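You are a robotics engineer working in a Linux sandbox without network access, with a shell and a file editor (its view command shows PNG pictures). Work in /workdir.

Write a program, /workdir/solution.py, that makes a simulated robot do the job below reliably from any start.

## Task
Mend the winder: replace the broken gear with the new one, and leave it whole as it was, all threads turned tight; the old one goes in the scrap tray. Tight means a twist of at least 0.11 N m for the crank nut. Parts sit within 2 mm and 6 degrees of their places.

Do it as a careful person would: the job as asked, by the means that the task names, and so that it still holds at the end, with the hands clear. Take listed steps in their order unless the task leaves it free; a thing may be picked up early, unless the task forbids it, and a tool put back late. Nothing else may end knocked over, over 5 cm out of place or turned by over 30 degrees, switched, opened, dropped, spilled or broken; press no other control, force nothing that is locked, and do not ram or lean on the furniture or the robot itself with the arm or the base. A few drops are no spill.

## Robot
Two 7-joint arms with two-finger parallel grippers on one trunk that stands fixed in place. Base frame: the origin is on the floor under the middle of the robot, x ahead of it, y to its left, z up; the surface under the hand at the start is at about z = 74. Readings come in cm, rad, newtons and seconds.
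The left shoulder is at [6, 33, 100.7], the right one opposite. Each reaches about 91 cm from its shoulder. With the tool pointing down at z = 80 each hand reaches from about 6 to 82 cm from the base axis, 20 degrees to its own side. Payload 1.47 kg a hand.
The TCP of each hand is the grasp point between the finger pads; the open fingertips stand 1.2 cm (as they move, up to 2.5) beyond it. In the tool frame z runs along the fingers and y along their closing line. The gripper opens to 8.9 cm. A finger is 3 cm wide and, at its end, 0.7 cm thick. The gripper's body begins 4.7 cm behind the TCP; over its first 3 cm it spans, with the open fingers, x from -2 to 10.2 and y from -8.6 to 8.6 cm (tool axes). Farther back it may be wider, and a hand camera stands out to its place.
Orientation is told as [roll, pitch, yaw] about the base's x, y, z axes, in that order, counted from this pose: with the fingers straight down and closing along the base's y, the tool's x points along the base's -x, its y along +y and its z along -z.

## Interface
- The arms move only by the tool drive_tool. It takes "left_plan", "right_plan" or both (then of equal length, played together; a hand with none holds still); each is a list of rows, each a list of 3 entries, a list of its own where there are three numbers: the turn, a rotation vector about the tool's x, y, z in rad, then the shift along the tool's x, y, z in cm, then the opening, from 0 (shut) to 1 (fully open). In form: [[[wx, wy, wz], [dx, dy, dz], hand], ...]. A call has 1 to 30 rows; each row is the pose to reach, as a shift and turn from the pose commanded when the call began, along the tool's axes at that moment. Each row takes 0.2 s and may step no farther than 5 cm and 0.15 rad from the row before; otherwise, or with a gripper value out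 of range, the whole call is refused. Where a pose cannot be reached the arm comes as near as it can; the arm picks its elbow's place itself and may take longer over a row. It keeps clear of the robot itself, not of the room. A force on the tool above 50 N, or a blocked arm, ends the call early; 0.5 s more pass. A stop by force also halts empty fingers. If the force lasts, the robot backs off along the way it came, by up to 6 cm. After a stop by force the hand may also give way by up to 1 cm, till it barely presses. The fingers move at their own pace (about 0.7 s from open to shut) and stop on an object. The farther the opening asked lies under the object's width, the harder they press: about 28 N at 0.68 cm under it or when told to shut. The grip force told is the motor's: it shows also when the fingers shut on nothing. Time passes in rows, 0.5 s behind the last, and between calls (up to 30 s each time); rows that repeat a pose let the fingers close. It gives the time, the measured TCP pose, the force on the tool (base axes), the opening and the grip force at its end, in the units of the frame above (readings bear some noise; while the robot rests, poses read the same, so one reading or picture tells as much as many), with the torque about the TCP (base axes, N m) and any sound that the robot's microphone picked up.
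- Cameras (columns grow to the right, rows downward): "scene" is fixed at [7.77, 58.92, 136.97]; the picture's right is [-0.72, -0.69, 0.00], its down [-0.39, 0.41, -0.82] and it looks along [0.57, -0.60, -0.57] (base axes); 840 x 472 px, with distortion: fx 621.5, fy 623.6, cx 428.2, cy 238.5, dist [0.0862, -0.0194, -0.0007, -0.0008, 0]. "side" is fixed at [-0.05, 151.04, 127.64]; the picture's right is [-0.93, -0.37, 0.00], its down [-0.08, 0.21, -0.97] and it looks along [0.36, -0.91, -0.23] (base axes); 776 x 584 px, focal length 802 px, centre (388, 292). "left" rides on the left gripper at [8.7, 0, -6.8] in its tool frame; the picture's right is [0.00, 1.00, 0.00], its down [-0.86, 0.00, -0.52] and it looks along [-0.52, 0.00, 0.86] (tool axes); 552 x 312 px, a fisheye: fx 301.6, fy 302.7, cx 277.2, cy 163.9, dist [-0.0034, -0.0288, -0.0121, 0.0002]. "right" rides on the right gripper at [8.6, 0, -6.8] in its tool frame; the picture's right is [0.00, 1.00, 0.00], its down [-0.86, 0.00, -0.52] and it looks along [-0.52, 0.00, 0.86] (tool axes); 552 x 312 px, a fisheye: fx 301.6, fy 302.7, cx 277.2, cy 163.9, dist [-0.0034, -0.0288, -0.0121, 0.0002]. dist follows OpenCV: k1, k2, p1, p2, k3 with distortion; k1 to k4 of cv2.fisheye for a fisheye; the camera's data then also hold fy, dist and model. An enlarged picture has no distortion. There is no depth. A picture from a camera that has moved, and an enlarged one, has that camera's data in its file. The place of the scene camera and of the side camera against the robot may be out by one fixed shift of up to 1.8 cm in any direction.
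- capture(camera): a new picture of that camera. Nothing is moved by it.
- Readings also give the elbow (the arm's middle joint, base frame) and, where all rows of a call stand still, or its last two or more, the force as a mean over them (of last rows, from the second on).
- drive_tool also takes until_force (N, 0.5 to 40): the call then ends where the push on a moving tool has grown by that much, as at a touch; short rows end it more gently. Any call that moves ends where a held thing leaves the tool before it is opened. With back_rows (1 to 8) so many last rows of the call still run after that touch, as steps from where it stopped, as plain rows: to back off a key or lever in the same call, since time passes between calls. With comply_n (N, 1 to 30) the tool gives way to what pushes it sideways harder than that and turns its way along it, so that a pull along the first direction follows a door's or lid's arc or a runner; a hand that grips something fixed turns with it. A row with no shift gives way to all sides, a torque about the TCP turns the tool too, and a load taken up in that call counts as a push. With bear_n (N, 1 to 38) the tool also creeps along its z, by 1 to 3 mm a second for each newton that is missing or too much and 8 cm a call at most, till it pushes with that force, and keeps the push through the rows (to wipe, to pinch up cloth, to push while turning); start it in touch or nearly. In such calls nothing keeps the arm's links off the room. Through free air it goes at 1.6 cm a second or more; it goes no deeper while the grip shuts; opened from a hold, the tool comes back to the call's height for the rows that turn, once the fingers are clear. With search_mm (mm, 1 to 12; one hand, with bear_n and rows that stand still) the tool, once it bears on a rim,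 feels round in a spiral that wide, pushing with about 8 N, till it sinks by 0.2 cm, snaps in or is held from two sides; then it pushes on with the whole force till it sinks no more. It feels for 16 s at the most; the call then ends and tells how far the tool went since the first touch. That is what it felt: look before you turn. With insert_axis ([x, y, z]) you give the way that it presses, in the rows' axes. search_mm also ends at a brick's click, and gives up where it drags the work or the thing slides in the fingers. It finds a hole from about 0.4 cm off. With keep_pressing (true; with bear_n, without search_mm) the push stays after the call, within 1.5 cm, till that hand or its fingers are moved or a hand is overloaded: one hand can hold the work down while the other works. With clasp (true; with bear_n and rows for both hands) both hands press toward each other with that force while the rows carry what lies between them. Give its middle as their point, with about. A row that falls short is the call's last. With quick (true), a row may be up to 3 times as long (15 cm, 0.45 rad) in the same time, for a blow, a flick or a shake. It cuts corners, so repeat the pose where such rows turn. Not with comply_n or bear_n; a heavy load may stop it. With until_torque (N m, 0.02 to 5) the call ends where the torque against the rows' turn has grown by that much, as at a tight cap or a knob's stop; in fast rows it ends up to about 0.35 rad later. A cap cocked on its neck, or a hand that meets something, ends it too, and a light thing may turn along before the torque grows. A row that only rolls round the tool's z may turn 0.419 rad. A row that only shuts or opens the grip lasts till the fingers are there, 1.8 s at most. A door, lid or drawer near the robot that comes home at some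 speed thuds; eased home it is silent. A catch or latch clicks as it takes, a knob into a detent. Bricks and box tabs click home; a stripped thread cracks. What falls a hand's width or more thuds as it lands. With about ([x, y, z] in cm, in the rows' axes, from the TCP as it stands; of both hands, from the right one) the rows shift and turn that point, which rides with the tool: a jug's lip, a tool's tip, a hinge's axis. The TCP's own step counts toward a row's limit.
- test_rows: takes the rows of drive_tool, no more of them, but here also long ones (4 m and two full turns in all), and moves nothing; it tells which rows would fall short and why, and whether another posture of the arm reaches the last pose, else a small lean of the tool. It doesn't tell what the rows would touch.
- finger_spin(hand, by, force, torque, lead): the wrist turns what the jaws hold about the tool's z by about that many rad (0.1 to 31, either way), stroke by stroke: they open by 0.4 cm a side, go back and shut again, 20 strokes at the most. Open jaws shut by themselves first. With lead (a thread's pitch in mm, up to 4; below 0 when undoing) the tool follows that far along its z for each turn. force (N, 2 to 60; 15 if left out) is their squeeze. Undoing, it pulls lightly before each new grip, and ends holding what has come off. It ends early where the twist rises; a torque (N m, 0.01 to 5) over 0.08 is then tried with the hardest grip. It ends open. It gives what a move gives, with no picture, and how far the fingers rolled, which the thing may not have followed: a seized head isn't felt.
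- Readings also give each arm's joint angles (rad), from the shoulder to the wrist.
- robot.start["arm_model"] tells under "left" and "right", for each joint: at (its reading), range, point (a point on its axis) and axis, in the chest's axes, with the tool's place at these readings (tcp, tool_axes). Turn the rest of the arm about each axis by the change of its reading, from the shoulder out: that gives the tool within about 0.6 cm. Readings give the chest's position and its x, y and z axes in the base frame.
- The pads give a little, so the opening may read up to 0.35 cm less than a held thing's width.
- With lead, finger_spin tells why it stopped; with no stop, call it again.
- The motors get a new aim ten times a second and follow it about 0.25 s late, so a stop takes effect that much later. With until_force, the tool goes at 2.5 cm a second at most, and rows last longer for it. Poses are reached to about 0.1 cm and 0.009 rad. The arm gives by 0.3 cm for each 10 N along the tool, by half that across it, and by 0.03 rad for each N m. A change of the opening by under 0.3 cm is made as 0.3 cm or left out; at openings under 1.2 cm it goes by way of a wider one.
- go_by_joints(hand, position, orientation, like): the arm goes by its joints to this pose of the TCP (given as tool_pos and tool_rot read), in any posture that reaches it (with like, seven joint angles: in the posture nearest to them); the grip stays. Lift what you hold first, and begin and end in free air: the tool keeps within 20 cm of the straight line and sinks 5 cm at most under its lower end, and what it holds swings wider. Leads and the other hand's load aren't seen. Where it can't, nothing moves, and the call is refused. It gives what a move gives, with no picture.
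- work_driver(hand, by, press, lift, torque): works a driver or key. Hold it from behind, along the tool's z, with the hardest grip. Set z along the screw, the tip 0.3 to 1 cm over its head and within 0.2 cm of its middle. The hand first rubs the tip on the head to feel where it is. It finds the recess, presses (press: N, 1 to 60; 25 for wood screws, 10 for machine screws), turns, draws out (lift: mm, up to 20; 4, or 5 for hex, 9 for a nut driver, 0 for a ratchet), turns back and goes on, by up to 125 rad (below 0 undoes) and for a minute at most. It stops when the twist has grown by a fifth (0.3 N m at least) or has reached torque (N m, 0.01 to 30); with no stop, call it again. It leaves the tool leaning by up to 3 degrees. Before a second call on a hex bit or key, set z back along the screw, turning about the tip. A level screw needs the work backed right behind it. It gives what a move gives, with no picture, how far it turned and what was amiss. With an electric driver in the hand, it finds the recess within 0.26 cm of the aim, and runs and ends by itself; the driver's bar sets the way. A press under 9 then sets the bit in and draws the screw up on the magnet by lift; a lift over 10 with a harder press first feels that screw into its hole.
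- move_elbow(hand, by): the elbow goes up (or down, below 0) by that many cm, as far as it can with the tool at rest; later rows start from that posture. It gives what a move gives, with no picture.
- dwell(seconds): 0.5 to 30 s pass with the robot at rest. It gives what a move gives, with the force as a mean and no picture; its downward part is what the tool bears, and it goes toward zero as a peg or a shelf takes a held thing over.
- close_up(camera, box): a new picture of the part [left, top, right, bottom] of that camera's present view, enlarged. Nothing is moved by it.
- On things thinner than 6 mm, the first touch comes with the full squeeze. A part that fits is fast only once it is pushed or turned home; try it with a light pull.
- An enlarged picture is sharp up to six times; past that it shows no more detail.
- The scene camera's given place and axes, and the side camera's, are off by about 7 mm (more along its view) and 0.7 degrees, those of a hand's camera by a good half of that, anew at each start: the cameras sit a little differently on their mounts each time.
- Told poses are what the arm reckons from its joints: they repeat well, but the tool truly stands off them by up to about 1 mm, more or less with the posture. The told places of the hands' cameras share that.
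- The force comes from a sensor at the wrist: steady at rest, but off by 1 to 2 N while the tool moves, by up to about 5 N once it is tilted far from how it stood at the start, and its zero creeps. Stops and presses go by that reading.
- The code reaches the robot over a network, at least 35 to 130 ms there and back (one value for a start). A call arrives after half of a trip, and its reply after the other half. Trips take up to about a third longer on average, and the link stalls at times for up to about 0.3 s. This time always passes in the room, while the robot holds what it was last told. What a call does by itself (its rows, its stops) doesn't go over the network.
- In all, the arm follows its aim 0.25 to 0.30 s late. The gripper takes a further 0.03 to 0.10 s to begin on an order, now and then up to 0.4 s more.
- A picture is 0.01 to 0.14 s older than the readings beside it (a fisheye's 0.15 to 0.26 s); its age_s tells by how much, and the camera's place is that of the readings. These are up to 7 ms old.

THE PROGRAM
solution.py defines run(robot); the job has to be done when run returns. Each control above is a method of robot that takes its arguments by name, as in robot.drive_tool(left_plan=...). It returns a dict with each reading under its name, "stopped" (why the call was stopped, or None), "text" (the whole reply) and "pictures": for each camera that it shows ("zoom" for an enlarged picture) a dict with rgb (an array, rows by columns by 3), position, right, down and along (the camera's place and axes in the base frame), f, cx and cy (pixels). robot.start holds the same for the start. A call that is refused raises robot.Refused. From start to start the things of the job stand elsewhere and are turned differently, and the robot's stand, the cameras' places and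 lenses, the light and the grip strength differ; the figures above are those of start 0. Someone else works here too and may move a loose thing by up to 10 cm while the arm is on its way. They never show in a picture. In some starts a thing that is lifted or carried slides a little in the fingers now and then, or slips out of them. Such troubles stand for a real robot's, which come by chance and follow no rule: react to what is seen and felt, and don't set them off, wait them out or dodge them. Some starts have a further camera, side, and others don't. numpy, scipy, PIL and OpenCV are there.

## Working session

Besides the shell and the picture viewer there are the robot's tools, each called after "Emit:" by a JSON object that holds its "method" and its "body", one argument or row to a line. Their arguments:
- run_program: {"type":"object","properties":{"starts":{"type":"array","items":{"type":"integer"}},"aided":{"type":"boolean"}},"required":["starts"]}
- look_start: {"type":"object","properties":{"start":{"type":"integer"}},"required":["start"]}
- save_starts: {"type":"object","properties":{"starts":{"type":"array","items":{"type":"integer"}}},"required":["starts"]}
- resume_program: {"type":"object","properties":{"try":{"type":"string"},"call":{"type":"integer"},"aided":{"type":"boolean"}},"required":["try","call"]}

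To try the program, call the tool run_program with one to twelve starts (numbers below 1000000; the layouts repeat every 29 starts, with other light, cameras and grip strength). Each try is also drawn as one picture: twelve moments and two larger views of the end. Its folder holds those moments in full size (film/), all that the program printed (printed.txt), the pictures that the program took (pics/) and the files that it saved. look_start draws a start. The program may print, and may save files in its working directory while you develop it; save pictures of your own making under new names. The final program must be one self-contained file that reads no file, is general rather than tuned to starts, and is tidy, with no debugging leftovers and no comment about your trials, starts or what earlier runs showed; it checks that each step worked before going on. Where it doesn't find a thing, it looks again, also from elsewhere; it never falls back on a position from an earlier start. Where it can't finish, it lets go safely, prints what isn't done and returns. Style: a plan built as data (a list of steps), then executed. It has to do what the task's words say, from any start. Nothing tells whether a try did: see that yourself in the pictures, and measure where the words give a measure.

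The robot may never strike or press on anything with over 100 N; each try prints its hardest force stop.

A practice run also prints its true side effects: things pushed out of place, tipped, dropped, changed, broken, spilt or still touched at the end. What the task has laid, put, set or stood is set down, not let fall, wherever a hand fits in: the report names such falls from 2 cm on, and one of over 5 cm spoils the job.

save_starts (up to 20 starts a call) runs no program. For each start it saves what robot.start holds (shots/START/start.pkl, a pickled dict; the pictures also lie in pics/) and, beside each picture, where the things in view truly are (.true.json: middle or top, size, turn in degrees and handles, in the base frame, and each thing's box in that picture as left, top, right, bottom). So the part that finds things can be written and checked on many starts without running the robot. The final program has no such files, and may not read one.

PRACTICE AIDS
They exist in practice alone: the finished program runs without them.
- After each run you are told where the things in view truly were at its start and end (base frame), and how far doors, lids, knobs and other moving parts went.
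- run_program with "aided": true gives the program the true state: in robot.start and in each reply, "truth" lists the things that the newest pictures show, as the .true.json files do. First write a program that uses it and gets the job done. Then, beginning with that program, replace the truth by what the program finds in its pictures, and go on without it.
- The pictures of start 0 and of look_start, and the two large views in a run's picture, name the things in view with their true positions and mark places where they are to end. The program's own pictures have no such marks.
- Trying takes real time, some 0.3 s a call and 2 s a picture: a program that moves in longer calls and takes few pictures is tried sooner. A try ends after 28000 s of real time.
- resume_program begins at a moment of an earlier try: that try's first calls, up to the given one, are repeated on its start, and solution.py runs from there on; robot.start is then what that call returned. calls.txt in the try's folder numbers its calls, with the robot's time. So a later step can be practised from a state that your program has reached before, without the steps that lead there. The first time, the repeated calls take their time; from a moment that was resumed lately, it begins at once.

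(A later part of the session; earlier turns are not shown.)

Emit:
{"method": "run_program", "body": {
  "starts": [1004,2012,2013,2014,2015,2016,2017,2018,2019,2020,2021,2022]
}}

```text
start 1004: the program ran to its end; ended at 853 s after 246 calls; force stops 0; side effects: none; picture: runs/071_start1004/film.png
truly, at the start (base frame, cm): winder base middle [60.2, 15.7, 80.1], turned -101.0 degrees; new gear middle [67.3, -15.5, 76.4], turned 10.0 degrees; gear guard middle [60.0, 14.5, 78.8], turned -101.0 degrees; winder crank middle [58.9, 9.0, 80.7], turned -101.0 degrees; winding cone middle [61.2, 20.2, 83.3], turned -101.0 degrees; crank nut middle [59.3, 10.8, 80.9], turned -101.0 degrees; broken gear middle [59.3, 10.8, 78.3], turned -101.0 degrees; scrap tray top [49.9, -6.4, 75.2], turned -135.0 degrees; scrap tray middle [49.9, -6.4, 75.8], turned 135.0 degrees; winder parts board middle [57.6, 7.3, 74.4], turned -94.0 degrees; lavender soap middle [57.0, 60.0, 75.0], turned -95.0 degrees
truly, at the end (base frame, cm): winder base middle [60.2, 15.6, 80.1], turned -102.0 degrees; new gear middle [59.2, 10.8, 78.3], turned -15.0 degrees; gear guard middle [60.0, 14.5, 78.8], turned -102.0 degrees; winder crank middle [58.8, 9.0, 80.7], turned -105.0 degrees; winding cone middle [61.2, 20.3, 83.3], turned -101.0 degrees; crank nut middle [59.2, 10.8, 80.9], turned -98.0 degrees; broken gear middle [49.9, -6.4, 76.8], turned -101.0 degrees; scrap tray top [49.9, -6.4, 75.2], turned -135.0 degrees; lavender soap middle [57.0, 60.0, 75.0], turned -95.0 degrees; cedar ring middle [58.0, 68.0, 74.8], turned 90.0 degrees; folded jumper middle [40.4, 75.5, 78.3], turned -89.0 degrees; folded jumper middle [41.0, 76.3, 75.8], turned -91.0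 degrees; woollens tray middle [38.5, 78.5, 75.1], turned -90.0 degrees
calls 246 pictures 54 t 853 real 1665

start 2012: the program ran to its end; ended at 914 s after 255 calls; force stops 0; side effects: none; picture: runs/071_start2012/film.png
truly, at the start (base frame, cm): winder base middle [58.4, 21.8, 80.1], turned -70.0 degrees; new gear middle [65.3, -18.9, 76.4], turned 59.0 degrees; gear guard middle [58.8, 20.7, 78.8], turned -70.0 degrees; winder crank middle [60.7, 15.4, 80.7], turned -70.0 degrees; winding cone middle [56.8, 26.2, 83.3], turned -70.0 degrees; crank nut middle [60.1, 17.1, 80.9], turned -70.0 degrees; broken gear middle [60.1, 17.1, 78.3], turned -70.0 degrees; scrap tray top [51.9, 0.9, 75.2], turned 162.0 degrees; scrap tray middle [51.9, 0.9, 75.8], turned 72.0 degrees; winder parts board middle [58.5, 12.4, 74.4], turned -86.0 degrees
truly, at the end (base frame, cm): winder base middle [58.3, 21.7, 80.1], turned -70.0 degrees; new gear middle [60.0, 17.1, 78.3], turned 110.0 degrees; gear guard middle [58.7, 20.7, 78.8], turned -71.0 degrees; winder crank middle [60.6, 15.4, 80.7], turned -70.0 degrees; winding cone middle [56.7, 26.1, 83.3], turned -70.0 degrees; crank nut middle [60.0, 17.1, 80.9], turned -164.0 degrees; broken gear middle [52.0, 0.9, 76.8], turned -70.0 degrees; scrap tray top [51.9, 0.9, 75.2], turned 162.0 degrees; lavender soap middle [57.0, 65.0, 75.0], turned -95.0 degrees; cedar ring middle [58.0, 73.0, 74.8], turned 90.0 degrees; folded jumper middle [40.4, 80.5, 78.3], turned -89.0 degrees; folded jumper middle [41.0, 81.3, 75.8], turned -91.0 degrees; winder parts board middle [58.5, 12.4, 74.4], turned -86.0 degrees
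the guard is not where it was; looking again
calls 255 pictures 59 t 914 real 1698

start 2013: the program ran to its end; ended at 839 s after 236 calls; force stops 0; side effects: none; picture: runs/071_start2013/film.png
truly, at the start (base frame, cm): winder base middle [60.6, 9.2, 80.1], turned -119.0 degrees; new gear middle [66.0, -27.6, 76.4], turned -26.0 degrees; gear guard middle [60.0, 8.2, 78.8], turned -119.0 degrees; winder crank middle [57.3, 3.3, 80.7], turned -119.0 degrees; winding cone middle [62.8, 13.3, 83.3], turned -119.0 degrees; crank nut middle [58.2, 4.9, 80.9], turned -119.0 degrees; broken gear middle [58.2, 4.9, 78.3], turned -119.0 degrees; scrap tray top [51.3, -11.2, 75.2], turned 171.0 degrees; scrap tray middle [51.3, -11.2, 75.8], turned 81.0 degrees; winder parts board middle [57.8, 1.2, 74.4], turned -96.0 degrees
truly, at the end (base frame, cm): winder base middle [60.5, 9.2, 80.1], turned -119.0 degrees; new gear middle [58.2, 4.9, 78.3], turned -29.0 degrees; gear guard middle [59.9, 8.2, 78.8], turned -119.0 degrees; winder crank middle [57.3, 3.3, 80.7], turned -119.0 degrees; winding cone middle [62.8, 13.3, 83.3], turned -119.0 degrees; crank nut middle [58.2, 4.9, 80.9], turned -23.0 degrees; broken gear middle [51.3, -11.3, 76.8], turned -119.0 degrees; scrap tray top [51.3, -11.2, 75.2], turned 171.0 degrees; lavender soap middle [57.0, 55.0, 75.0], turned -95.0 degrees; cedar ring middle [58.0, 63.0, 74.8], turned 90.0 degrees; folded jumper middle [40.4, 70.5, 78.3], turned -89.0 degrees; folded jumper middle [41.0, 71.3, 75.8], turned -91.0 degrees; woollens tray middle [38.5, 73.5, 75.1], turned -90.0 degrees; scrap tray middle [51.3, -11.2, 75.8], turned 81.0 degrees
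calls 236 pictures 53 t 839 real 1522

start 2014: the program ran to its end; ended at 887 s after 251 calls; force stops 0; side effects: none; picture: runs/071_start2014/film.png
truly, at the start (base frame, cm): winder base middle [67.2, 5.9, 80.1], turned -113.0 degrees; new gear middle [79.5, -29.4, 76.4], turned -99.0 degrees; gear guard middle [66.8, 4.8, 78.8], turned -113.0 degrees; winder crank middle [64.6, -0.3, 80.7], turned -113.0 degrees; winding cone middle [69.0, 10.2, 83.3], turned -113.0 degrees; crank nut middle [65.3, 1.3, 80.9], turned -113.0 degrees; broken gear middle [65.3, 1.3, 78.3], turned -113.0 degrees; scrap tray top [66.1, -16.1, 75.2], turned 155.0 degrees; scrap tray middle [66.1, -16.1, 75.8], turned 65.0 degrees; winder parts board middle [69.1, -5.0, 74.4], turned -85.0 degrees
truly, at the end (base frame, cm): winder base middle [67.2, 5.9, 80.1], turned -113.0 degrees; new gear middle [65.3, 1.4, 78.3], turned -114.0 degrees; gear guard middle [66.8, 4.8, 78.8], turned -113.0 degrees; winder crank middle [64.6, -0.3, 80.7], turned -114.0 degrees; winding cone middle [69.0, 10.1, 83.3], turned -112.0 degrees; crank nut middle [65.3, 1.3, 80.9], turned -106.0 degrees; broken gear middle [66.2, -16.0, 76.8], turned -113.0 degrees; scrap tray top [66.2, -16.1, 75.2], turned 155.0 degrees; folded jumper middle [50.4, 70.5, 78.3], turned -89.0 degrees; lavender soap middle [67.0, 55.0, 75.0], turned -95.0 degrees; folded jumper middle [51.0, 71.3, 75.8], turned -91.0 degrees; woollens tray middle [48.5, 73.5, 75.1], turned -90.0 degrees; cedar ring middle [68.0, 63.0, 74.8], turned 90.0 degrees; scrap tray middle [66.2, -16.1, 75.8], turned 65.0 degrees
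calls 251 pictures 54 t 887 real 1555

start 2015: the program ran to its end; ended at 1031 s after 308 calls; force stops 0; side effects: none; picture: runs/071_start2015/film.png
truly, at the start (base frame, cm): winder base middle [62.6, 22.6, 80.1], turned -91.0 degrees; new gear middle [68.2, -4.4, 76.4], turned 9.0 degrees; spindle pinion middle [62.7, 27.2, 78.3], turned -91.0 degrees; gear guard middle [62.5, 21.4, 78.8], turned -91.0 degrees; winder crank middle [62.4, 15.8, 80.7], turned -91.0 degrees; winding cone middle [62.7, 27.2, 83.3], turned -91.0 degrees; crank nut middle [62.4, 17.6, 80.9], turned -91.0 degrees; broken gear middle [62.4, 17.6, 78.3], turned -91.0 degrees; scrap tray top [49.2, 0.9, 75.2], turned -74.0 degrees; scrap tray middle [49.2, 0.9, 75.8], turned -164.0 degrees; winder parts board middle [58.4, 13.0, 74.4], turned -93.0 degrees
truly, at the end (base frame, cm): winder base middle [62.6, 22.6, 80.1], turned -92.0 degrees; new gear middle [62.4, 17.7, 78.3], turned -2.0 degrees; spindle pinion middle [62.7, 27.3, 78.3], turned -90.0 degrees; gear guard middle [62.6, 21.5, 78.8], turned -91.0 degrees; winder crank middle [62.4, 15.9, 80.7], turned -92.0 degrees; winding cone middle [62.7, 27.3, 83.3], turned -90.0 degrees; crank nut middle [62.4, 17.7, 80.9], turned 110.0 degrees; broken gear middle [49.4, 0.9, 76.8], turned -92.0 degrees; scrap tray top [49.2, 0.9, 75.2], turned -74.0 degrees; lavender soap middle [57.0, 70.0, 75.0], turned -95.0 degrees; winder parts board middle [58.4, 13.1, 74.4], turned -93.0 degrees; cedar ring middle [58.0, 78.0, 74.8], turned 90.0 degrees
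the new gear slipped out of the left hand; looking again
the fingers did not close on the crank; looking again
calls 308 pictures 66 t 1031 real 1777

start 2016: the program ran to its end; ended at 825 s after 228 calls; force stops 0; side effects: none; picture: runs/071_start2016/film.png
truly, at the start (base frame, cm): winder base middle [62.4, 7.7, 80.1], turned -101.0 degrees; new gear middle [73.1, -19.8, 76.4], turned 50.0 degrees; gear guard middle [62.1, 6.6, 78.8], turned -101.0 degrees; winder crank middle [61.1, 1.1, 80.7], turned -101.0 degrees; winding cone middle [63.3, 12.3, 83.3], turned -101.0 degrees; crank nut middle [61.4, 2.9, 80.9], turned -101.0 degrees; broken gear middle [61.4, 2.9, 78.3], turned -101.0 degrees; scrap tray top [59.0, -16.8, 75.2], turned 4.0 degrees; winder parts board middle [63.0, 4.7, 74.4], turned -86.0 degrees; scrap tray middle [59.0, -16.8, 75.8], turned -86.0 degrees
truly, at the end (base frame, cm): winder base middle [62.3, 7.7, 80.1], turned -101.0 degrees; new gear middle [61.4, 2.9, 78.3], turned 79.0 degrees; gear guard middle [62.1, 6.6, 78.8], turned -101.0 degrees; winder crank middle [61.0, 1.1, 80.7], turned -101.0 degrees; winding cone middle [63.2, 12.3, 83.3], turned -102.0 degrees; crank nut middle [61.4, 2.9, 80.9], turned -94.0 degrees; broken gear middle [59.1, -16.8, 76.8], turned -102.0 degrees; scrap tray top [59.0, -16.8, 75.2], turned 4.0 degrees; lavender soap middle [62.0, 60.0, 75.0], turned -95.0 degrees; folded jumper middle [45.4, 75.5, 78.3], turned -89.0 degrees; cedar ring middle [63.0, 68.0, 74.8], turned 90.0 degrees; folded jumper middle [46.0, 76.3, 75.8], turned -91.0 degrees; scrap tray middle [59.0, -16.8, 75.8], turned -86.0 degrees; woollens tray middle [43.5, 78.5, 75.1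], turned -90.0 degrees
calls 228 pictures 52 t 825 real 1464

start 2017: the program ran to its end; ended at 777 s after 220 calls; force stops 0; side effects: none; picture: runs/071_start2017/film.png
truly, at the start (base frame, cm): winder base middle [60.3, 29.9, 80.1], turned -103.0 degrees; new gear middle [66.8, -10.8, 76.4], turned -20.0 degrees; spindle pinion middle [61.4, 34.5, 78.3], turned -103.0 degrees; gear guard middle [60.1, 28.8, 78.8], turned -103.0 degrees; winder crank middle [58.8, 23.4, 80.7], turned -103.0 degrees; winding cone middle [61.4, 34.5, 83.3], turned -103.0 degrees; crank nut middle [59.2, 25.1, 80.9], turned -103.0 degrees; broken gear middle [59.2, 25.1, 78.3], turned -103.0 degrees; scrap tray top [49.7, 8.4, 75.2], turned 155.0 degrees; scrap tray middle [49.7, 8.4, 75.8], turned 65.0 degrees; winder parts board middle [58.0, 17.2, 74.4], turned -93.0 degrees
truly, at the end (base frame, cm): winder base middle [60.2, 29.8, 80.1], turned -104.0 degrees; new gear middle [59.0, 25.1, 78.3], turned -13.0 degrees; spindle pinion middle [61.3, 34.4, 78.3], turned -104.0 degrees; gear guard middle [59.9, 28.7, 78.8], turned -104.0 degrees; winder crank middle [58.7, 23.3, 80.7], turned -103.0 degrees; winding cone middle [61.3, 34.4, 83.3], turned -104.0 degrees; crank nut middle [59.1, 25.1, 80.9], turned -10.0 degrees; broken gear middle [49.8, 8.4, 76.8], turned -103.0 degrees; scrap tray top [49.7, 8.4, 75.2], turned 155.0 degrees; lavender soap middle [57.0, 70.0, 75.0], turned -95.0 degrees; winder parts board middle [58.0, 17.2, 74.4], turned -93.0 degrees; cedar ring middle [58.0, 78.0, 74.8], turned 90.0 degrees; scrap tray middle [49.7, 8.4, 75.8], turned 65.0 degrees
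calls 220 pictures 49 t 777 real 1488

start 2018: the program ran to its end; ended at 895 s after 263 calls; force stops 0; side effects: none; picture: runs/071_start2018/film.png
truly, at the start (base frame, cm): winder base middle [69.6, 15.2, 80.1], turned -73.0 degrees; new gear middle [77.5, -22.9, 76.4], turned 14.0 degrees; gear guard middle [69.9, 14.1, 78.8], turned -73.0 degrees; winder crank middle [71.5, 8.7, 80.7], turned -73.0 degrees; winding cone middle [68.3, 19.7, 83.3], turned -73.0 degrees; crank nut middle [71.0, 10.5, 80.9], turned -73.0 degrees; broken gear middle [71.0, 10.5, 78.3], turned -73.0 degrees; scrap tray top [62.1, -13.5, 75.2], turned -4.0 degrees; scrap tray middle [62.1, -13.5, 75.8], turned -94.0 degrees
truly, at the end (base frame, cm): winder base middle [69.6, 15.2, 80.1], turned -73.0 degrees; new gear middle [71.0, 10.5, 78.3], turned 16.0 degrees; gear guard middle [69.9, 14.1, 78.8], turned -73.0 degrees; winder crank middle [71.5, 8.7, 80.7], turned -74.0 degrees; winding cone middle [68.3, 19.6, 83.3], turned -73.0 degrees; crank nut middle [71.0, 10.5, 80.9], turned -67.0 degrees; broken gear middle [62.1, -13.5, 76.8], turned -73.0 degrees; scrap tray top [62.1, -13.5, 75.2], turned -4.0 degrees; lavender soap middle [67.0, 65.0, 75.0], turned -95.0 degrees; folded jumper middle [50.4, 80.5, 78.3], turned -89.0 degrees; scrap tray middle [62.1, -13.5, 75.8], turned -94.0 degrees; folded jumper middle [51.0, 81.3, 75.8], turned -91.0 degrees; cedar ring middle [68.0, 73.0, 74.8], turned 90.0 degrees
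calls 263 pictures 56 t 895 real 1552

start 2019: the program ran to its end; ended at 899 s after 245 calls; force stops 0; side effects: none; picture: runs/071_start2019/film.png
truly, at the start (base frame, cm): winder base middle [60.2, 15.7, 80.1], turned -101.0 degrees; new gear middle [67.3, -15.4, 76.4], turned 10.0 degrees; spindle pinion middle [61.1, 20.3, 78.3], turned -101.0 degrees; gear guard middle [60.0, 14.6, 78.8], turned -101.0 degrees; winder crank middle [58.9, 9.1, 80.7], turned -101.0 degrees; winding cone middle [61.1, 20.3, 83.3], turned -101.0 degrees; crank nut middle [59.3, 10.8, 80.9], turned -101.0 degrees; broken gear middle [59.3, 10.8, 78.3], turned -101.0 degrees; scrap tray top [49.9, -6.4, 75.2], turned -135.0 degrees; scrap tray middle [49.9, -6.4, 75.8], turned 135.0 degrees; winder parts board middle [57.6, 7.3, 74.4], turned -94.0 degrees; lavender soap middle [57.0, 60.0, 75.0], turned -95.0 degrees
truly, at the end (base frame, cm): winder base middle [60.2, 15.6, 80.1], turned -102.0 degrees; new gear middle [59.2, 10.8, 78.3], turned -12.0 degrees; spindle pinion middle [61.1, 20.2, 78.3], turned -101.0 degrees; gear guard middle [60.0, 14.5, 78.8], turned -102.0 degrees; winder crank middle [58.8, 9.1, 80.7], turned -102.0 degrees; winding cone middle [61.1, 20.2, 83.3], turned -101.0 degrees; crank nut middle [59.2, 10.8, 80.9], turned -170.0 degrees; broken gear middle [50.0, -6.4, 76.8], turned -102.0 degrees; scrap tray top [49.9, -6.4, 75.2], turned -135.0 degrees; lavender soap middle [57.0, 60.0, 75.0], turned -95.0 degrees; cedar ring middle [58.0, 68.0, 74.8], turned 90.0 degrees; folded jumper middle [40.4, 75.5, 78.3], turned -89.0 degrees; folded jumper middle [41.0, 76.3, 75.8], turned -91.0 degrees; woollens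 tray middle [38.5, 78.5, 75.1], turned -90.0 degrees
calls 245 pictures 53 t 899 real 1672

start 2020: the program ran to its end; ended at 1372 s after 418 calls; force stops 0; side effects: none; picture: runs/071_start2020/film.png
truly, at the start (base frame, cm): winder base middle [59.3, 9.1, 80.1], turned -66.0 degrees; new gear middle [65.4, -22.1, 76.4], turned -40.0 degrees; spindle pinion middle [57.4, 13.4, 78.3], turned -66.0 degrees; gear guard middle [59.8, 8.1, 78.8], turned -66.0 degrees; winder crank middle [62.1, 3.0, 80.7], turned -66.0 degrees; winding cone middle [57.4, 13.4, 83.3], turned -66.0 degrees; crank nut middle [61.3, 4.6, 80.9], turned -66.0 degrees; broken gear middle [61.3, 4.6, 78.3], turned -66.0 degrees; scrap tray top [51.6, -15.1, 75.2], turned -4.0 degrees; scrap tray middle [51.6, -15.1, 75.8], turned -94.0 degrees; winder parts board middle [58.4, 5.7, 74.4], turned -94.0 degrees
truly, at the end (base frame, cm): winder base middle [59.3, 9.1, 80.1], turned -66.0 degrees; new gear middle [61.3, 4.7, 78.3], turned -66.0 degrees; spindle pinion middle [57.4, 13.4, 78.3], turned -66.0 degrees; gear guard middle [59.8, 8.1, 78.8], turned -66.0 degrees; winder crank middle [62.0, 3.0, 80.7], turned -66.0 degrees; winding cone middle [57.4, 13.4, 83.3], turned -66.0 degrees; crank nut middle [61.3, 4.6, 80.9], turned 15.0 degrees; broken gear middle [51.5, -15.1, 76.8], turned -65.0 degrees; scrap tray top [51.6, -15.1, 75.2], turned -4.0 degrees; lavender soap middle [57.0, 65.0, 75.0], turned -95.0 degrees; scrap tray middle [51.6, -15.1, 75.8], turned -94.0 degrees; cedar ring middle [58.0, 73.0, 74.8], turned 90.0 degrees; folded jumper middle [40.4, 80.5, 78.3], turned -89.0 degrees; folded jumper middle [41.0, 81.3, 75.8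], turned -91.0 degrees
the nut slipped out of the left hand; looking again
the fingers met something above the nut; looking again
nothing bears the nut there; looking again
calls 418 pictures 93 t 1372 real 2279

start 2021: the program ran to its end; ended at 811 s after 233 calls; force stops 0; side effects: none; picture: runs/071_start2021/film.png
truly, at the start (base frame, cm): winder base middle [64.9, 11.8, 80.1], turned -85.0 degrees; new gear middle [75.9, -13.4, 76.4], turned 77.0 degrees; gear guard middle [65.0, 10.7, 78.8], turned -85.0 degrees; winder crank middle [65.5, 5.1, 80.7], turned -85.0 degrees; winding cone middle [64.4, 16.5, 83.3], turned -85.0 degrees; crank nut middle [65.3, 6.9, 80.9], turned -85.0 degrees; broken gear middle [65.3, 6.9, 78.3], turned -85.0 degrees; scrap tray top [61.4, -8.7, 75.2], turned -80.0 degrees; scrap tray middle [61.4, -8.7, 75.8], turned -170.0 degrees; winder parts board middle [65.0, 14.3, 74.4], turned -91.0 degrees
truly, at the end (base frame, cm): winder base middle [64.8, 11.8, 80.1], turned -85.0 degrees; new gear middle [65.2, 6.9, 78.3], turned 95.0 degrees; gear guard middle [64.9, 10.7, 78.8], turned -85.0 degrees; winder crank middle [65.4, 5.1, 80.7], turned -85.0 degrees; winding cone middle [64.4, 16.5, 83.3], turned -85.0 degrees; crank nut middle [65.2, 6.9, 80.9], turned 178.0 degrees; broken gear middle [61.2, -8.7, 76.8], turned -85.0 degrees; scrap tray top [61.3, -8.7, 75.2], turned -80.0 degrees; lavender soap middle [62.0, 70.0, 75.0], turned -95.0 degrees; winder parts board middle [65.0, 14.3, 74.4], turned -91.0 degrees; cedar ring middle [63.0, 78.0, 74.8], turned 90.0 degrees
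calls 233 pictures 52 t 811 real 1578

start 2022: the program ran to its end; ended at 874 s after 250 calls; force stops 0; side effects: none; picture: runs/071_start2022/film.png
truly, at the start (base frame, cm): winder base middle [63.0, 22.0, 80.1], turned -99.0 degrees; new gear middle [73.9, -17.7, 76.4], turned -13.0 degrees; gear guard middle [62.8, 20.9, 78.8], turned -99.0 degrees; winder crank middle [62.0, 15.4, 80.7], turned -99.0 degrees; winding cone middle [63.7, 26.7, 83.3], turned -99.0 degrees; crank nut middle [62.3, 17.2, 80.9], turned -99.0 degrees; broken gear middle [62.3, 17.2, 78.3], turned -99.0 degrees; scrap tray top [63.0, 0.3, 75.2], turned 86.0 degrees; scrap tray middle [63.0, 0.3, 75.8], turned -4.0 degrees; winder parts board middle [62.7, 12.6, 74.4], turned -90.0 degrees
truly, at the end (base frame, cm): winder base middle [62.9, 22.1, 80.1], turned -99.0 degrees; new gear middle [62.1, 17.3, 78.3], turned -11.0 degrees; gear guard middle [62.8, 20.9, 78.8], turned -99.0 degrees; winder crank middle [61.8, 15.5, 80.7], turned -101.0 degrees; winding cone middle [63.7, 26.7, 83.3], turned -99.0 degrees; crank nut middle [62.1, 17.2, 80.9], turned -4.0 degrees; broken gear middle [63.0, 0.4, 76.8], turned -99.0 degrees; scrap tray top [63.0, 0.3, 75.2], turned 86.0 degrees; lavender soap middle [62.0, 65.0, 75.0], turned -95.0 degrees; folded jumper middle [45.4, 80.5, 78.3], turned -89.0 degrees; cedar ring middle [63.0, 73.0, 74.8], turned 90.0 degrees; folded jumper middle [46.0, 81.3, 75.8], turned -91.0 degrees; winder parts board middle [62.7, 12.6, 74.4], turned -90.0 degrees; woollens tray middle [43.5, 83.5, 75.1], turned -90.0 degrees
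calls 250 pictures 56 t 874 real 1583
```

```bash
cd /workdir; grep -A9 -m1 -E '\] +approach .* guard' runs/071_start1004/log.txt | tail -4 | cut -c1-170; for s in 2012 2015 2020; do echo == $s; grep -n "TROUBLE" runs/071_start$s/log.txt; done; cat dev/l.sh dev/s.sh dev/f.sh
```

```text
[ 84   388]   . l drive 1  -> [60.28, 15.4, 81.26] [0.0, -0.004, 2.939] F [-0.3, 0.1, -0.1] T [-0.01, -0.03, 0.0] o 2.75 J [0.3, 0.5, 0.0, 1.8, -0.0, 0.8, 0.1]  
[ 85   390]  . l drive 1  -> [60.28, 15.41, 81.25] [0.0, -0.004, 2.939] F [0.0, -0.3, -0.1] T [0.05, 0.0, -0.01] o 0.99 J [0.3, 0.5, 0.0, 1.8, -0.0, 0.8, 0.1]  
[ 85   390]  lift left guard
[ 86   393]   . l drive 11 {'until_force': 9} -> [60.3, 15.39, 85.61] [0.0, -0.004, 2.939] F [0.2, 0.0, -0.9] T [0.02, 0.04, 0.0] o 0.99 J [0.3, 0.5, 0.0, 1.8, -0.0, 0.9,
== 2012
307:[152   537]   TROUBLE the guard is not where it was
== 2015
263:[123   460]     TROUBLE the new gear slipped out of the left hand
== 2020
390:[197   613]    TROUBLE the nut slipped out of the left hand
441:[211   646]    TROUBLE the fingers met something above the nut
675:[303   865]    TROUBLE nothing bears the nut there
683:[305   872]    TROUBLE there is no room for the nut
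#!/bin/bash
# l.sh RUN START : print the log
cat $(ls -d /workdir/runs/$(printf %03d $1)_start$2 /workdir/runs/$(printf %03d $1)_start$2_* 2>/dev/null| head -1)/log.txt
#!/bin/bash
# s.sh RUN START FROM_CALL TO_CALL [WIDTH]: the log between two calls, shortened
dev/l.sh $1 $2 | awk -v a=$3 -v b=$4 '{n=substr($0,2,3)+0} n>=a && n<=b' | sed -E 's/^\[ *([0-9]+) +[0-9]+\] */\1 /; s/ T \[[^]]*\]//; s/; the commanded pose now lies.*//; s/changed by as much as was asked/touch/; s/until_force/uf/; s/ drive / /' | cut -c1-${5:-170}
#!/bin/bash
dev/s.sh $1 $2 $3 $4 260 | grep -v "fit in s" | sed -E 's/ J \[[^]]*\]?//; s/, .insert_axis[^]]*\]//' | cut -c1-${5:-165}
```

```bash
cd /workdir; dev/s.sh 71 2020 190 345 175 | grep -v "^[0-9]* \. " | grep -v "^[0-9]* \(approach\|lift\|carry\|release\|see_held\|examine\|hunt\|locate\|review\)" | cut -c1-170
```

```text
190 fit winder v[41, 42] (False,) score 0.77 n1748 flat [61.27 4.61 74.80] y-65.6 t0.0 1.0s
190 fit crank v[41, 42] (False,) score 0.63 n675 free [61.26 4.63 78.60] y-66.1 t3.4 0.5s
190 = crank [61.26 4.63 78.60] y-66.1 t3.4 seat [0.03 0.02 0.06]
190 = nut [69.22 11.01 74.82] y154.6 t0.0 seat [10.2  -5.33  0.  ]
190 choose_grasp nut 
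192 fit nut v[43] (False,) score 0.88 n303 flat [69.28 10.98 74.82] y154.6 t0.0 0.2s
196 line_up left
197 TROUBLE the nut slipped out of the left hand
197 recover nut
202 sight nut v[44] [66.59  8.91 76.02] 2s 0.78 [69.53 6.51 74.79] y107.6 t7.1 next 0.57/t176 0.57/t177 0.56/t176 0.52/t171 
206 fit in sightings v[45, 46] score 0.58 n606 [69.32 6.30 74.48] y119.5 t1.3
206 fit in sightings v[45, 46] score 0.57 n608 [69.33 6.30 74.48] y107.6 t1.2
206 fit in sightings v[45, 46] score 0.58 n606 [69.33 6.30 74.48] y-0.0 t1.2
206 fit in sightings v[45, 46] score 0.53 n902 [69.37 6.32 76.05] y74.6 t177.5
206 fit in sightings v[45, 46] score 0.53 n903 [69.36 6.31 76.06] y106.1 t178.3
206 fit in sightings v[45, 46] score 0.57 n608 [69.33 6.30 74.48] y120.1 t1.2
206 fit in sightings v[45, 46] score 0.57 n606 [69.33 6.30 74.48] y136.2 t1.3
206 fit in sightings v[45, 46] score 0.52 n903 [69.37 6.32 76.06] y2.7 t177.8
206 fit in sightings v[45, 46] score 0.38 n898 [69.17 6.14 75.54] y-22.5 t175.1
206 fit in sightings v[45, 46] score 0.53 n902 [69.36 6.32 76.06] y60.1 t178.0
206 fit in sightings v[45, 46] score 0.36 n623 [68.97 5.77 74.69] y144.2 t53.7
206 fit in sightings v[45, 46] score 0.36 n624 [68.98 5.77 74.69] y140.3 t53.6
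206 fit in sightings v[45, 46] score 0.33 n896 [69.37 6.40 76.18] y-23.2 t129.6
206 fit in sightings v[45, 46] score 0.52 n901 [69.36 6.32 76.04] y59.6 t178.7
206 fit in sightings v[45, 46] score 0.58 n606 [69.33 6.30 74.48] y0.0 t1.2
206 fit in sightings v[45, 46] score 0.52 n903 [69.37 6.32 76.06] y3.4 t177.8
206 fit in sightings v[45, 46] score 0.57 n606 [69.33 6.30 74.48] y157.5 t1.1
206 fit in sightings v[45, 46] score 0.56 n607 [69.33 6.31 74.48] y-173.5 t1.1
206 fit in sightings v[45, 46] score 0.52 n903 [69.37 6.32 76.05] y4.2 t177.8
206 fit in sightings v[45, 46] score 0.52 n903 [69.37 6.32 76.05] y-23.0 t177.9
206 fit in sightings v[45, 46] score 0.39 n624 [69.68 5.78 74.78] y-140.3 t49.9
206 fit in sightings v[45, 46] score 0.39 n626 [69.69 5.79 74.78] y-146.5 t49.9
206 fit in sightings v[45, 46] score 0.27 n878 [69.00 6.71 76.22] y83.4 t144.3
206 fit in sightings v[45, 46] score 0.29 n883 [69.05 6.63 76.21] y62.5 t151.5
206 fit in sightings v[45, 46] score 0.38 n631 [69.69 5.78 74.85] y-148.2 t53.1
206 fit in sightings v[45, 46] score 0.38 n624 [69.68 5.78 74.79] y-156.4 t50.5
206 fit in sightings v[45, 46] score 0.34 n888 [69.91 6.85 76.97] y-101.1 t113.3
206 sight nut v[45, 46] [69.46  6.44 75.51] 9s 0.53 [69.36 6.31 76.06] y106.1 t178.3 next 0.58/t1 0.58/t1 0.58/t1 0.57/t1 0.57/t1 
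206 fit nut v[45, 46] (False,) score 0.53 n903 free [69.36 6.32 76.06] y84.8 t177.7 0.4s
206 = nut [69.36 6.32 76.06] y84.8 t177.7 seat [ 8.26 -4.09  3.1 ]
206 = nut [69.36 6.32 76.06] y84.8 t177.7 seat [ 8.26 -4.09  3.1 ]
206 stand_up nut
209 fit nut v[47] (False,) score 0.64 n449 free [69.33 6.37 76.11] y-87.2 t179.5 0.2s
211 TROUBLE the fingers met something above the nut
211 recover nut
215 sight nut v[48] [69.37  6.29 76.02] 1s 0.64 [69.44 6.12 75.80] y-75.0 t178.9 next 0.75/t7 0.75/t7 0.75/t8 0.65/t4 0.49/t15
219 fit in sightings v[49, 50] score 0.58 n606 [69.35 6.27 74.39] y166.5 t1.0
219 fit in sightings v[49, 50] score 0.58 n605 [69.35 6.27 74.39] y156.5 t1.0
219 fit in sightings v[49, 50] score 0.49 n899 [69.35 6.30 75.94] y-147.8 t178.2
219 fit in sightings v[49, 50] score 0.57 n605 [69.35 6.27 74.39] y0.1 t1.0
219 fit in sightings v[49, 50] score 0.48 n902 [69.35 6.30 75.94] y-141.5 t178.0
219 fit in sightings v[49, 50] score 0.49 n900 [69.35 6.30 75.94] y-121.9 t178.1
219 fit in sightings v[49, 50] score 0.34 n538 [69.20 6.65 75.79] y-171.5 t32.3
219 fit in sightings v[49, 50] score 0.49 n900 [69.35 6.30 75.94] y-165.2 t178.0
219 fit in sightings v[49, 50] score 0.29 n901 [68.90 7.09 76.37] y96.5 t110.0
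219 fit in sightings v[49, 50] score 0.34 n548 [69.20 6.65 75.79] y-156.1 t32.4
219 fit in sightings v[49, 50] score 0.37 n628 [69.54 5.73 74.69] y-164.2 t53.3
219 fit in sightings v[49, 50] score 0.34 n646 [69.56 5.71 75.03] y-160.0 t71.2
219 fit in sightings v[49, 50] score 0.56 n608 [69.35 6.27 74.39] y118.5 t1.0
219 fit in sightings v[49, 50] score 0.56 n607 [69.35 6.27 74.39] y109.5 t1.0
219 fit in sightings v[49, 50] score 0.57 n605 [69.35 6.27 74.39] y-0.0 t1.0
219 fit in sightings v[49, 50] score 0.48 n902 [69.35 6.30 75.94] y-90.0 t177.9
219 fit in sightings v[49, 50] score 0.49 n901 [69.35 6.30 75.94] y-77.4 t177.7
219 fit in sightings v[49, 50] score 0.38 n533 [68.67 5.75 74.63] y110.6 t35.0
219 fit in sightings v[49, 50] score 0.57 n607 [69.35 6.27 74.39] y128.9 t1.0
219 fit in sightings v[49, 50] score 0.49 n899 [69.35 6.30 75.94] y-144.0 t178.0
219 fit in sightings v[49, 50] score 0.47 n900 [69.35 6.30 75.94] y-76.4 t177.3
219 fit in sightings v[49, 50] score 0.49 n903 [69.35 6.30 75.94] y-90.1 t177.4
219 fit in sightings v[49, 50] score 0.31 n638 [68.79 6.00 74.92] y126.2 t59.3
219 fit in sightings v[49, 50] score 0.35 n635 [68.80 6.02 74.83] y121.5 t53.9
219 fit in sightings v[49, 50] score 0.48 n901 [69.35 6.30 75.94] y-83.8 t177.0
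219 fit in sightings v[49, 50] score 0.47 n900 [69.35 6.30 75.94] y-73.0 t177.1
219 sight nut v[49, 50] [69.43  6.11 75.1 ] 9s 0.49 [69.35 6.30 75.94] y-165.2 t178.0 next 0.58/t1 0.58/t1 0.57/t1 0.57/t1 0.57/t1 
219 fit nut v[49, 50] (False,) score 0.49 n899 free [69.35 6.30 75.94] y-171.9 t178.0 0.3s
219 = nut [69.35 6.30 75.94] y-171.9 t178.0 seat [ 8.25 -4.2   3.11]
219 = nut [69.35 6.30 75.94] y-171.9 t178.0 seat [ 8.25 -4.2   3.11]
219 stand_up nut
222 fit nut v[51] (False,) score 0.60 n450 free [69.41 6.38 76.16] y-79.2 t179.6 0.2s
226 lay left 
229 fit in see_held v[52] score 0.55 n399 [54.38 -4.09 77.87] y95.6 t178.2 sigma 0.002 7s
229 = nut [54.38 -4.09 77.87] y95.6 t178.2 seat [11.11 -2.29  3.11]
234 = nut [54.35 -4.15 76.09] y95.6 t178.2 seat [11.17 -4.07  3.11]
237 sight nut v[53] [54.34 -4.13 76.02] 2s 0.60 [54.27 -4.14 76.17] y157.9 t178.3 next 0.69/t6 0.69/t6 0.60/t33 0.60/t34 0.53/t
241 fit in sightings v[54, 55] score 0.60 n607 [54.36 -4.17 74.47] y69.2 t2.7
241 fit in sightings v[54, 55] score 0.61 n607 [54.36 -4.17 74.47] y59.2 t2.5
241 fit in sightings v[54, 55] score 0.60 n607 [54.37 -4.16 74.48] y0.1 t2.8
241 fit in sightings v[54, 55] score 0.56 n904 [54.32 -4.15 76.12] y15.8 t179.6
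241 fit in sightings v[54, 55] score 0.57 n903 [54.32 -4.15 76.12] y33.6 t179.7
241 fit in sightings v[54, 55] score 0.60 n608 [54.35 -4.16 74.47] y41.4 t2.1
241 fit in sightings v[54, 55] score 0.57 n904 [54.32 -4.15 76.12] y-124.5 t179.7
241 fit in sightings v[54, 55] score 0.56 n903 [54.32 -4.15 76.12] y9.1 t179.6
241 fit in sightings v[54, 55] score 0.56 n902 [54.32 -4.15 76.12] y22.1 t179.5
241 fit in sightings v[54, 55] score 0.29 n556 [54.71 -4.43 75.94] y49.3 t28.0
241 fit in sightings v[54, 55] score 0.38 n625 [53.78 -3.78 74.82] y65.3 t53.0
241 fit in sightings v[54, 55] score 0.34 n650 [53.87 -3.76 75.28] y51.4 t70.7
241 fit in sightings v[54, 55] score 0.57 n902 [54.33 -4.15 76.12] y-15.4 t179.5
241 fit in sightings v[54, 55] score 0.61 n606 [54.36 -4.16 74.47] y147.9 t2.7
241 fit in sightings v[54, 55] score 0.60 n608 [54.37 -4.16 74.48] y137.8 t3.0
241 fit in sightings v[54, 55] score 0.60 n607 [54.37 -4.16 74.48] y-0.1 t2.8
241 fit in sightings v[54, 55] score 0.56 n903 [54.32 -4.15 76.12] y-70.9 t179.7
241 fit in sightings v[54, 55] score 0.57 n902 [54.32 -4.15 76.12] y-63.0 t179.7
241 fit in sightings v[54, 55] score 0.60 n608 [54.35 -4.16 74.47] y118.3 t2.1
241 fit in sightings v[54, 55] score 0.59 n608 [54.36 -4.16 74.47] y110.6 t2.4
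241 fit in sightings v[54, 55] score 0.57 n904 [54.32 -4.15 76.12] y-125.2 t179.8
241 fit in sightings v[54, 55] score 0.57 n902 [54.32 -4.15 76.12] y-71.5 t179.7
241 fit in sightings v[54, 55] score 0.57 n903 [54.32 -4.15 76.12] y-47.1 t179.7
241 fit in sightings v[54, 55] score 0.50 n605 [54.08 -4.29 74.65] y122.1 t12.0
241 fit in sightings v[54, 55] score 0.38 n627 [53.74 -4.49 74.84] y123.0 t54.3
241 fit in sightings v[54, 55] score 0.27 n896 [54.17 -4.28 75.68] y-68.0 t107.9
241 fit in sightings v[54, 55] score 0.27 n894 [54.67 -3.88 76.68] y-58.5 t104.5
241 sight nut v[54, 55] [54.26 -4.12 75.47] 9s 0.57 [54.32 -4.15 76.12] y33.6 t179.7 next 0.61/t3 0.61/t3 0.60/t3 0.60/t3 0.60/t3 
241 fit nut v[54, 55] (False,) score 0.57 n903 free [54.32 -4.15 76.12] y44.4 t179.7 0.4s
241 = nut [54.32 -4.15 76.12] y44.4 t179.7 seat [11.18 -4.04  3.14]
241 = nut [54.32 -4.15 76.12] y44.4 t179.7 seat [11.18 -4.04  3.14]
241 stand_up nut
245 fit nut v[56] (False,) score 0.61 n436 free [54.26 -4.12 76.18] y3.9 t179.9 0.2s
249 lay left 
253 fit in see_held v[57] score 0.57 n385 [55.49 25.98 78.53] y150.7 t105.3 sigma 0.002 8s
253 = nut [55.49 25.98 78.53] y150.7 t105.3 seat [22.13 -1.62  1.84]
258 = nut [55.43 25.95 77.03] y150.8 t105.3 seat [22.12 -3.12  1.84]
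261 sight nut v[58] [56.15 25.84 76.02] 1s 0.71 [54.91 25.92 75.70] y84.9 t89.8 next 0.53/t62 0.53/t62 0.54/t118 0.53/t118 0.
267 fit in sightings v[59, 60] score 0.57 n689 [54.86 25.94 75.71] y82.9 t96.5
267 fit in sightings v[59, 60] score 0.57 n689 [54.86 25.94 75.71] y82.9 t96.5
267 fit in sightings v[59, 60] score 0.36 n653 [56.13 25.79 74.92] y-58.4 t26.5
267 fit in sightings v[59, 60] score 0.36 n649 [56.13 25.79 74.92] y-94.2 t26.5
267 fit in sightings v[59, 60] score 0.26 n735 [57.07 25.59 75.22] y-103.9 t59.0
267 fit in sightings v[59, 60] score 0.33 n603 [55.73 25.81 74.97] y-0.5 t15.9
267 fit in sightings v[59, 60] score 0.57 n691 [54.86 25.94 75.71] y83.1 t96.6
267 fit in sightings v[59, 60] score 0.56 n689 [54.86 25.94 75.71] y82.5 t96.5
267 fit in sightings v[59, 60] score 0.32 n816 [56.62 26.51 76.96] y-94.6 t77.3
267 fit in sightings v[59, 60] score 0.32 n596 [55.67 25.36 75.14] y130.3 t35.8
267 fit in sightings v[59, 60] score 0.31 n809 [56.54 26.33 76.68] y-99.3 t78.9
267 sight nut v[59, 60] [55.62 25.85 75.71] 4s 0.57 [54.86 25.94 75.71] y83.1 t96.6 next 0.36/t27 0.36/t26 0.33/t16 0.32/t36 0.31
267 fit nut v[59, 60] (False,) score 0.57 n698 free [54.86 25.94 75.71] y83.1 t96.7 0.3s
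267 = nut [54.86 25.94 75.71] y83.1 t96.7 seat [22.27 -4.44  1.69]
267 = nut [54.86 25.94 75.71] y83.1 t96.7 seat [22.27 -4.44  1.69]
267 stand_up nut
270 fit nut v[61] (False,) score 0.71 n445 free [55.00 26.05 75.89] y84.1 t91.8 0.2s
274 lay left 
278 fit in see_held v[62] score 0.69 n145 [69.39 10.27 77.70] y-137.0 t88.5 sigma 0.15 5s
278 = nut [69.39 10.27 77.70] y-137.0 t88.5 seat [ 9.89 -2.45  1.55]
283 = nut [69.59 10.32 75.87] y-137.0 t88.5 seat [10.09 -4.28  1.55]
286 sight nut v[63] [69.23 11.03 76.02] 1s 0.62 [69.29 10.24 76.36] y-155.4 t88.8 next 0.48/t88 0.40/t174 0.37/t159 0.36/t169 0
290 fit in sightings v[64, 65] score 0.49 n718 [69.01 11.63 76.08] y23.0 t87.8
290 fit in sightings v[64, 65] score 0.28 n898 [68.91 10.83 76.39] y-82.1 t160.9
290 fit in sightings v[64, 65] score 0.48 n719 [69.01 11.63 76.08] y22.7 t87.8
290 fit in sightings v[64, 65] score 0.30 n632 [69.75 10.43 73.70] y-0.7 t24.6
290 fit in sightings v[64, 65] score 0.40 n822 [68.80 10.04 76.24] y-155.9 t88.3
290 fit in sightings v[64, 65] score 0.48 n719 [69.01 11.63 76.08] y22.6 t87.8
290 fit in sightings v[64, 65] score 0.37 n614 [69.09 11.47 74.98] y4.1 t28.6
290 fit in sightings v[64, 65] score 0.28 n598 [69.38 11.30 75.58] y16.9 t34.4
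290 fit in sightings v[64, 65] score 0.48 n718 [69.01 11.63 76.08] y22.4 t87.8
290 fit in sightings v[64, 65] score 0.29 n598 [69.37 11.29 75.54] y7.7 t33.5
290 fit in sightings v[64, 65] score 0.30 n565 [69.30 12.33 73.71] y1.1 t33.0
290 fit in sightings v[64, 65] score 0.36 n615 [69.07 11.48 74.96] y12.0 t29.3
290 fit in sightings v[64, 65] score 0.40 n603 [69.40 11.66 75.01] y-5.9 t37.3
290 fit in sightings v[64, 65] score 0.34 n884 [69.85 11.61 76.42] y-73.1 t148.7
290 fit in sightings v[64, 65] score 0.33 n893 [69.65 11.12 76.51] y-100.6 t153.8
290 fit in sightings v[64, 65] score 0.42 n684 [69.00 11.95 75.60] y22.0 t88.4
290 fit in sightings v[64, 65] score 0.33 n893 [69.63 11.14 76.54] y174.4 t155.2
290 fit in sightings v[64, 65] score 0.31 n684 [69.20 11.91 75.64] y11.2 t90.4
290 sight nut v[64, 65] [68.93 10.94 76.38] 5s 0.49 [69.01 11.63 76.08] y23.0 t87.8 next 0.40/t88 0.40/t37 0.37/t29 0.34/t149 0.3
290 fit nut v[64, 65] (False,) score 0.48 n719 free [69.01 11.63 76.08] y23.0 t87.8 0.2s
290 = nut [69.01 11.63 76.08] y23.0 t87.8 seat [10.45 -4.06  1.53]
290 = nut [69.01 11.63 76.08] y23.0 t87.8 seat [10.45 -4.06  1.53]
290 stand_up nut
293 fit nut v[66] (False,) score 0.66 n317 free [68.99 11.80 75.85] y22.9 t90.1 0.1s
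297 lay left 
300 fit in see_held v[67] score 0.54 n229 [54.44 -4.13 76.98] y75.6 t13.3 sigma 0.002 4s
300 = nut [54.44 -4.13 76.98] y75.6 t13.3 seat [11.1  -3.18  0.23]
303 TROUBLE nothing bears the nut there
303 recover nut
304 fit in see_held v[68] score 0.52 n230 [54.17 -4.09 75.29] y76.0 t13.3 sigma 0.002 5s
304 = nut [54.17 -4.09 75.29] y76.0 t13.3 seat [11.23 -4.87  0.23]
305 park left
305 TROUBLE there is no room for the nut
305 set_down left
308 = nut [54.17 -4.08 74.70] y76.0 t13.3 seat [11.22 -5.46  0.23]
312 sight nut v[69] [54.36 -4.13 76.02] 2s 0.75 [54.01 -4.07 75.88] y-100.3 t179.9 next 0.75/t64 0.73/t64 0.56/t63 0.49/t172 0.4
316 fit in sightings v[70, 71] score 0.60 n607 [54.21 -4.10 74.44] y95.3 t1.4
316 fit in sightings v[70, 71] score 0.42 n539 [53.50 -3.97 74.85] y63.0 t33.0
316 fit in sightings v[70, 71] score 0.61 n607 [54.21 -4.10 74.44] y-0.0 t1.3
316 fit in sightings v[70, 71] score 0.59 n902 [54.22 -4.13 76.08] y-84.2 t179.0
316 fit in sightings v[70, 71] score 0.58 n904 [54.21 -4.13 76.08] y-48.6 t179.3
316 fit in sightings v[70, 71] score 0.59 n901 [54.22 -4.13 76.08] y-173.7 t179.1
316 fit in sightings v[70, 71] score 0.61 n607 [54.21 -4.10 74.44] y61.1 t1.4
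316 fit in sightings v[70, 71] score 0.60 n606 [54.21 -4.10 74.44] y53.5 t1.2
316 fit in sightings v[70, 71] score 0.30 n878 [54.51 -4.02 75.98] y-46.8 t152.0
316 fit in sightings v[70, 71] score 0.25 n833 [52.17 -3.75 74.19] y78.5 t119.9
316 fit in sightings v[70, 71] score 0.58 n900 [54.21 -4.12 76.08] y-131.7 t179.5
316 fit in sightings v[70, 71] score 0.58 n901 [54.21 -4.12 76.08] y-134.9 t179.3
316 fit in sightings v[70, 71] score 0.59 n901 [54.22 -4.13 76.08] y-173.4 t179.1
316 fit in sightings v[70, 71] score 0.62 n607 [54.21 -4.10 74.44] y137.9 t1.2
316 fit in sightings v[70, 71] score 0.59 n606 [54.21 -4.11 74.43] y163.1 t0.7
316 fit in sightings v[70, 71] score 0.58 n901 [54.21 -4.12 76.08] y-133.0 t179.3
316 fit in sightings v[70, 71] score 0.58 n903 [54.21 -4.13 76.08] y-149.4 t179.1
316 fit in sightings v[70, 71] score 0.26 n898 [54.36 -3.84 76.39] y-19.4 t103.9
316 fit in sightings v[70, 71] score 0.58 n903 [54.21 -4.12 76.08] y-131.3 t179.2
316 sight nut v[70, 71] [54.01 -4.07 75.18] 6s 0.59 [54.22 -4.13 76.08] y-84.2 t179.0 next 0.62/t1 0.61/t1 0.61/t1 0.60/t1 0.60/t1 
316 fit nut v[70, 71] (False,) score 0.59 n902 free [54.22 -4.13 76.08] y-85.6 t178.9 0.3s
316 = nut [54.22 -4.13 76.08] y-85.6 t178.9 seat [11.23 -4.08  3.12]
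316 = nut [54.22 -4.13 76.08] y-85.6 t178.9 seat [11.23 -4.08  3.12]
316 stand_up nut
322 fit nut v[72] (False,) score 0.62 n436 free [54.12 -4.10 76.21] y-70.7 t179.7 0.2s
326 lay left 
330 fit in see_held v[73] score 0.57 n382 [55.47 25.94 78.56] y86.4 t104.5 sigma 0.002 1s
330 = nut [55.47 25.94 78.56] y86.4 t104.5 seat [22.11 -1.58  1.82]
335 = nut [55.44 25.94 77.04] y86.2 t104.2 seat [22.12 -3.1   1.82]
338 sight nut v[74] [56.16 25.83 76.02] 1s 0.48 [53.43 26.13 75.53] y76.8 t70.4 next 0.45/t6 0.37/t178 0.23/t171
344 fit in sightings v[75, 76] score 0.37 n898 [54.15 26.02 76.33] y168.3 t172.6
344 fit in sightings v[75, 76] score 0.36 n899 [54.16 26.02 76.34] y-22.6 t172.3
344 fit in sightings v[75, 76] score 0.36 n894 [54.16 26.02 76.35] y-16.3 t172.1
344 fit in sightings v[75, 76] score 0.29 n606 [54.12 25.78 73.46] y-0.0 t8.7
344 fit in sightings v[75, 76] score 0.24 n829 [53.03 26.10 75.25] y72.8 t117.4
344 fit in sightings v[75, 76] score 0.34 n634 [53.33 26.11 75.14] y81.4 t60.4
344 fit in sightings v[75, 76] score 0.34 n632 [53.33 26.11 75.13] y68.9 t60.4
344 fit in sightings v[75, 76] score 0.24 n832 [53.02 26.06 75.23] y72.5 t117.5
344 fit in sightings v[75, 76] score 0.35 n898 [54.10 26.05 76.23] y-134.4 t172.7
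344 sight nut v[75, 76] [54.14 26.03 75.82] 3s 0.34 [53.33 26.11 75.14] y81.4 t60.4 next 0.29/t9 0.24/t117 0.24/t117
```

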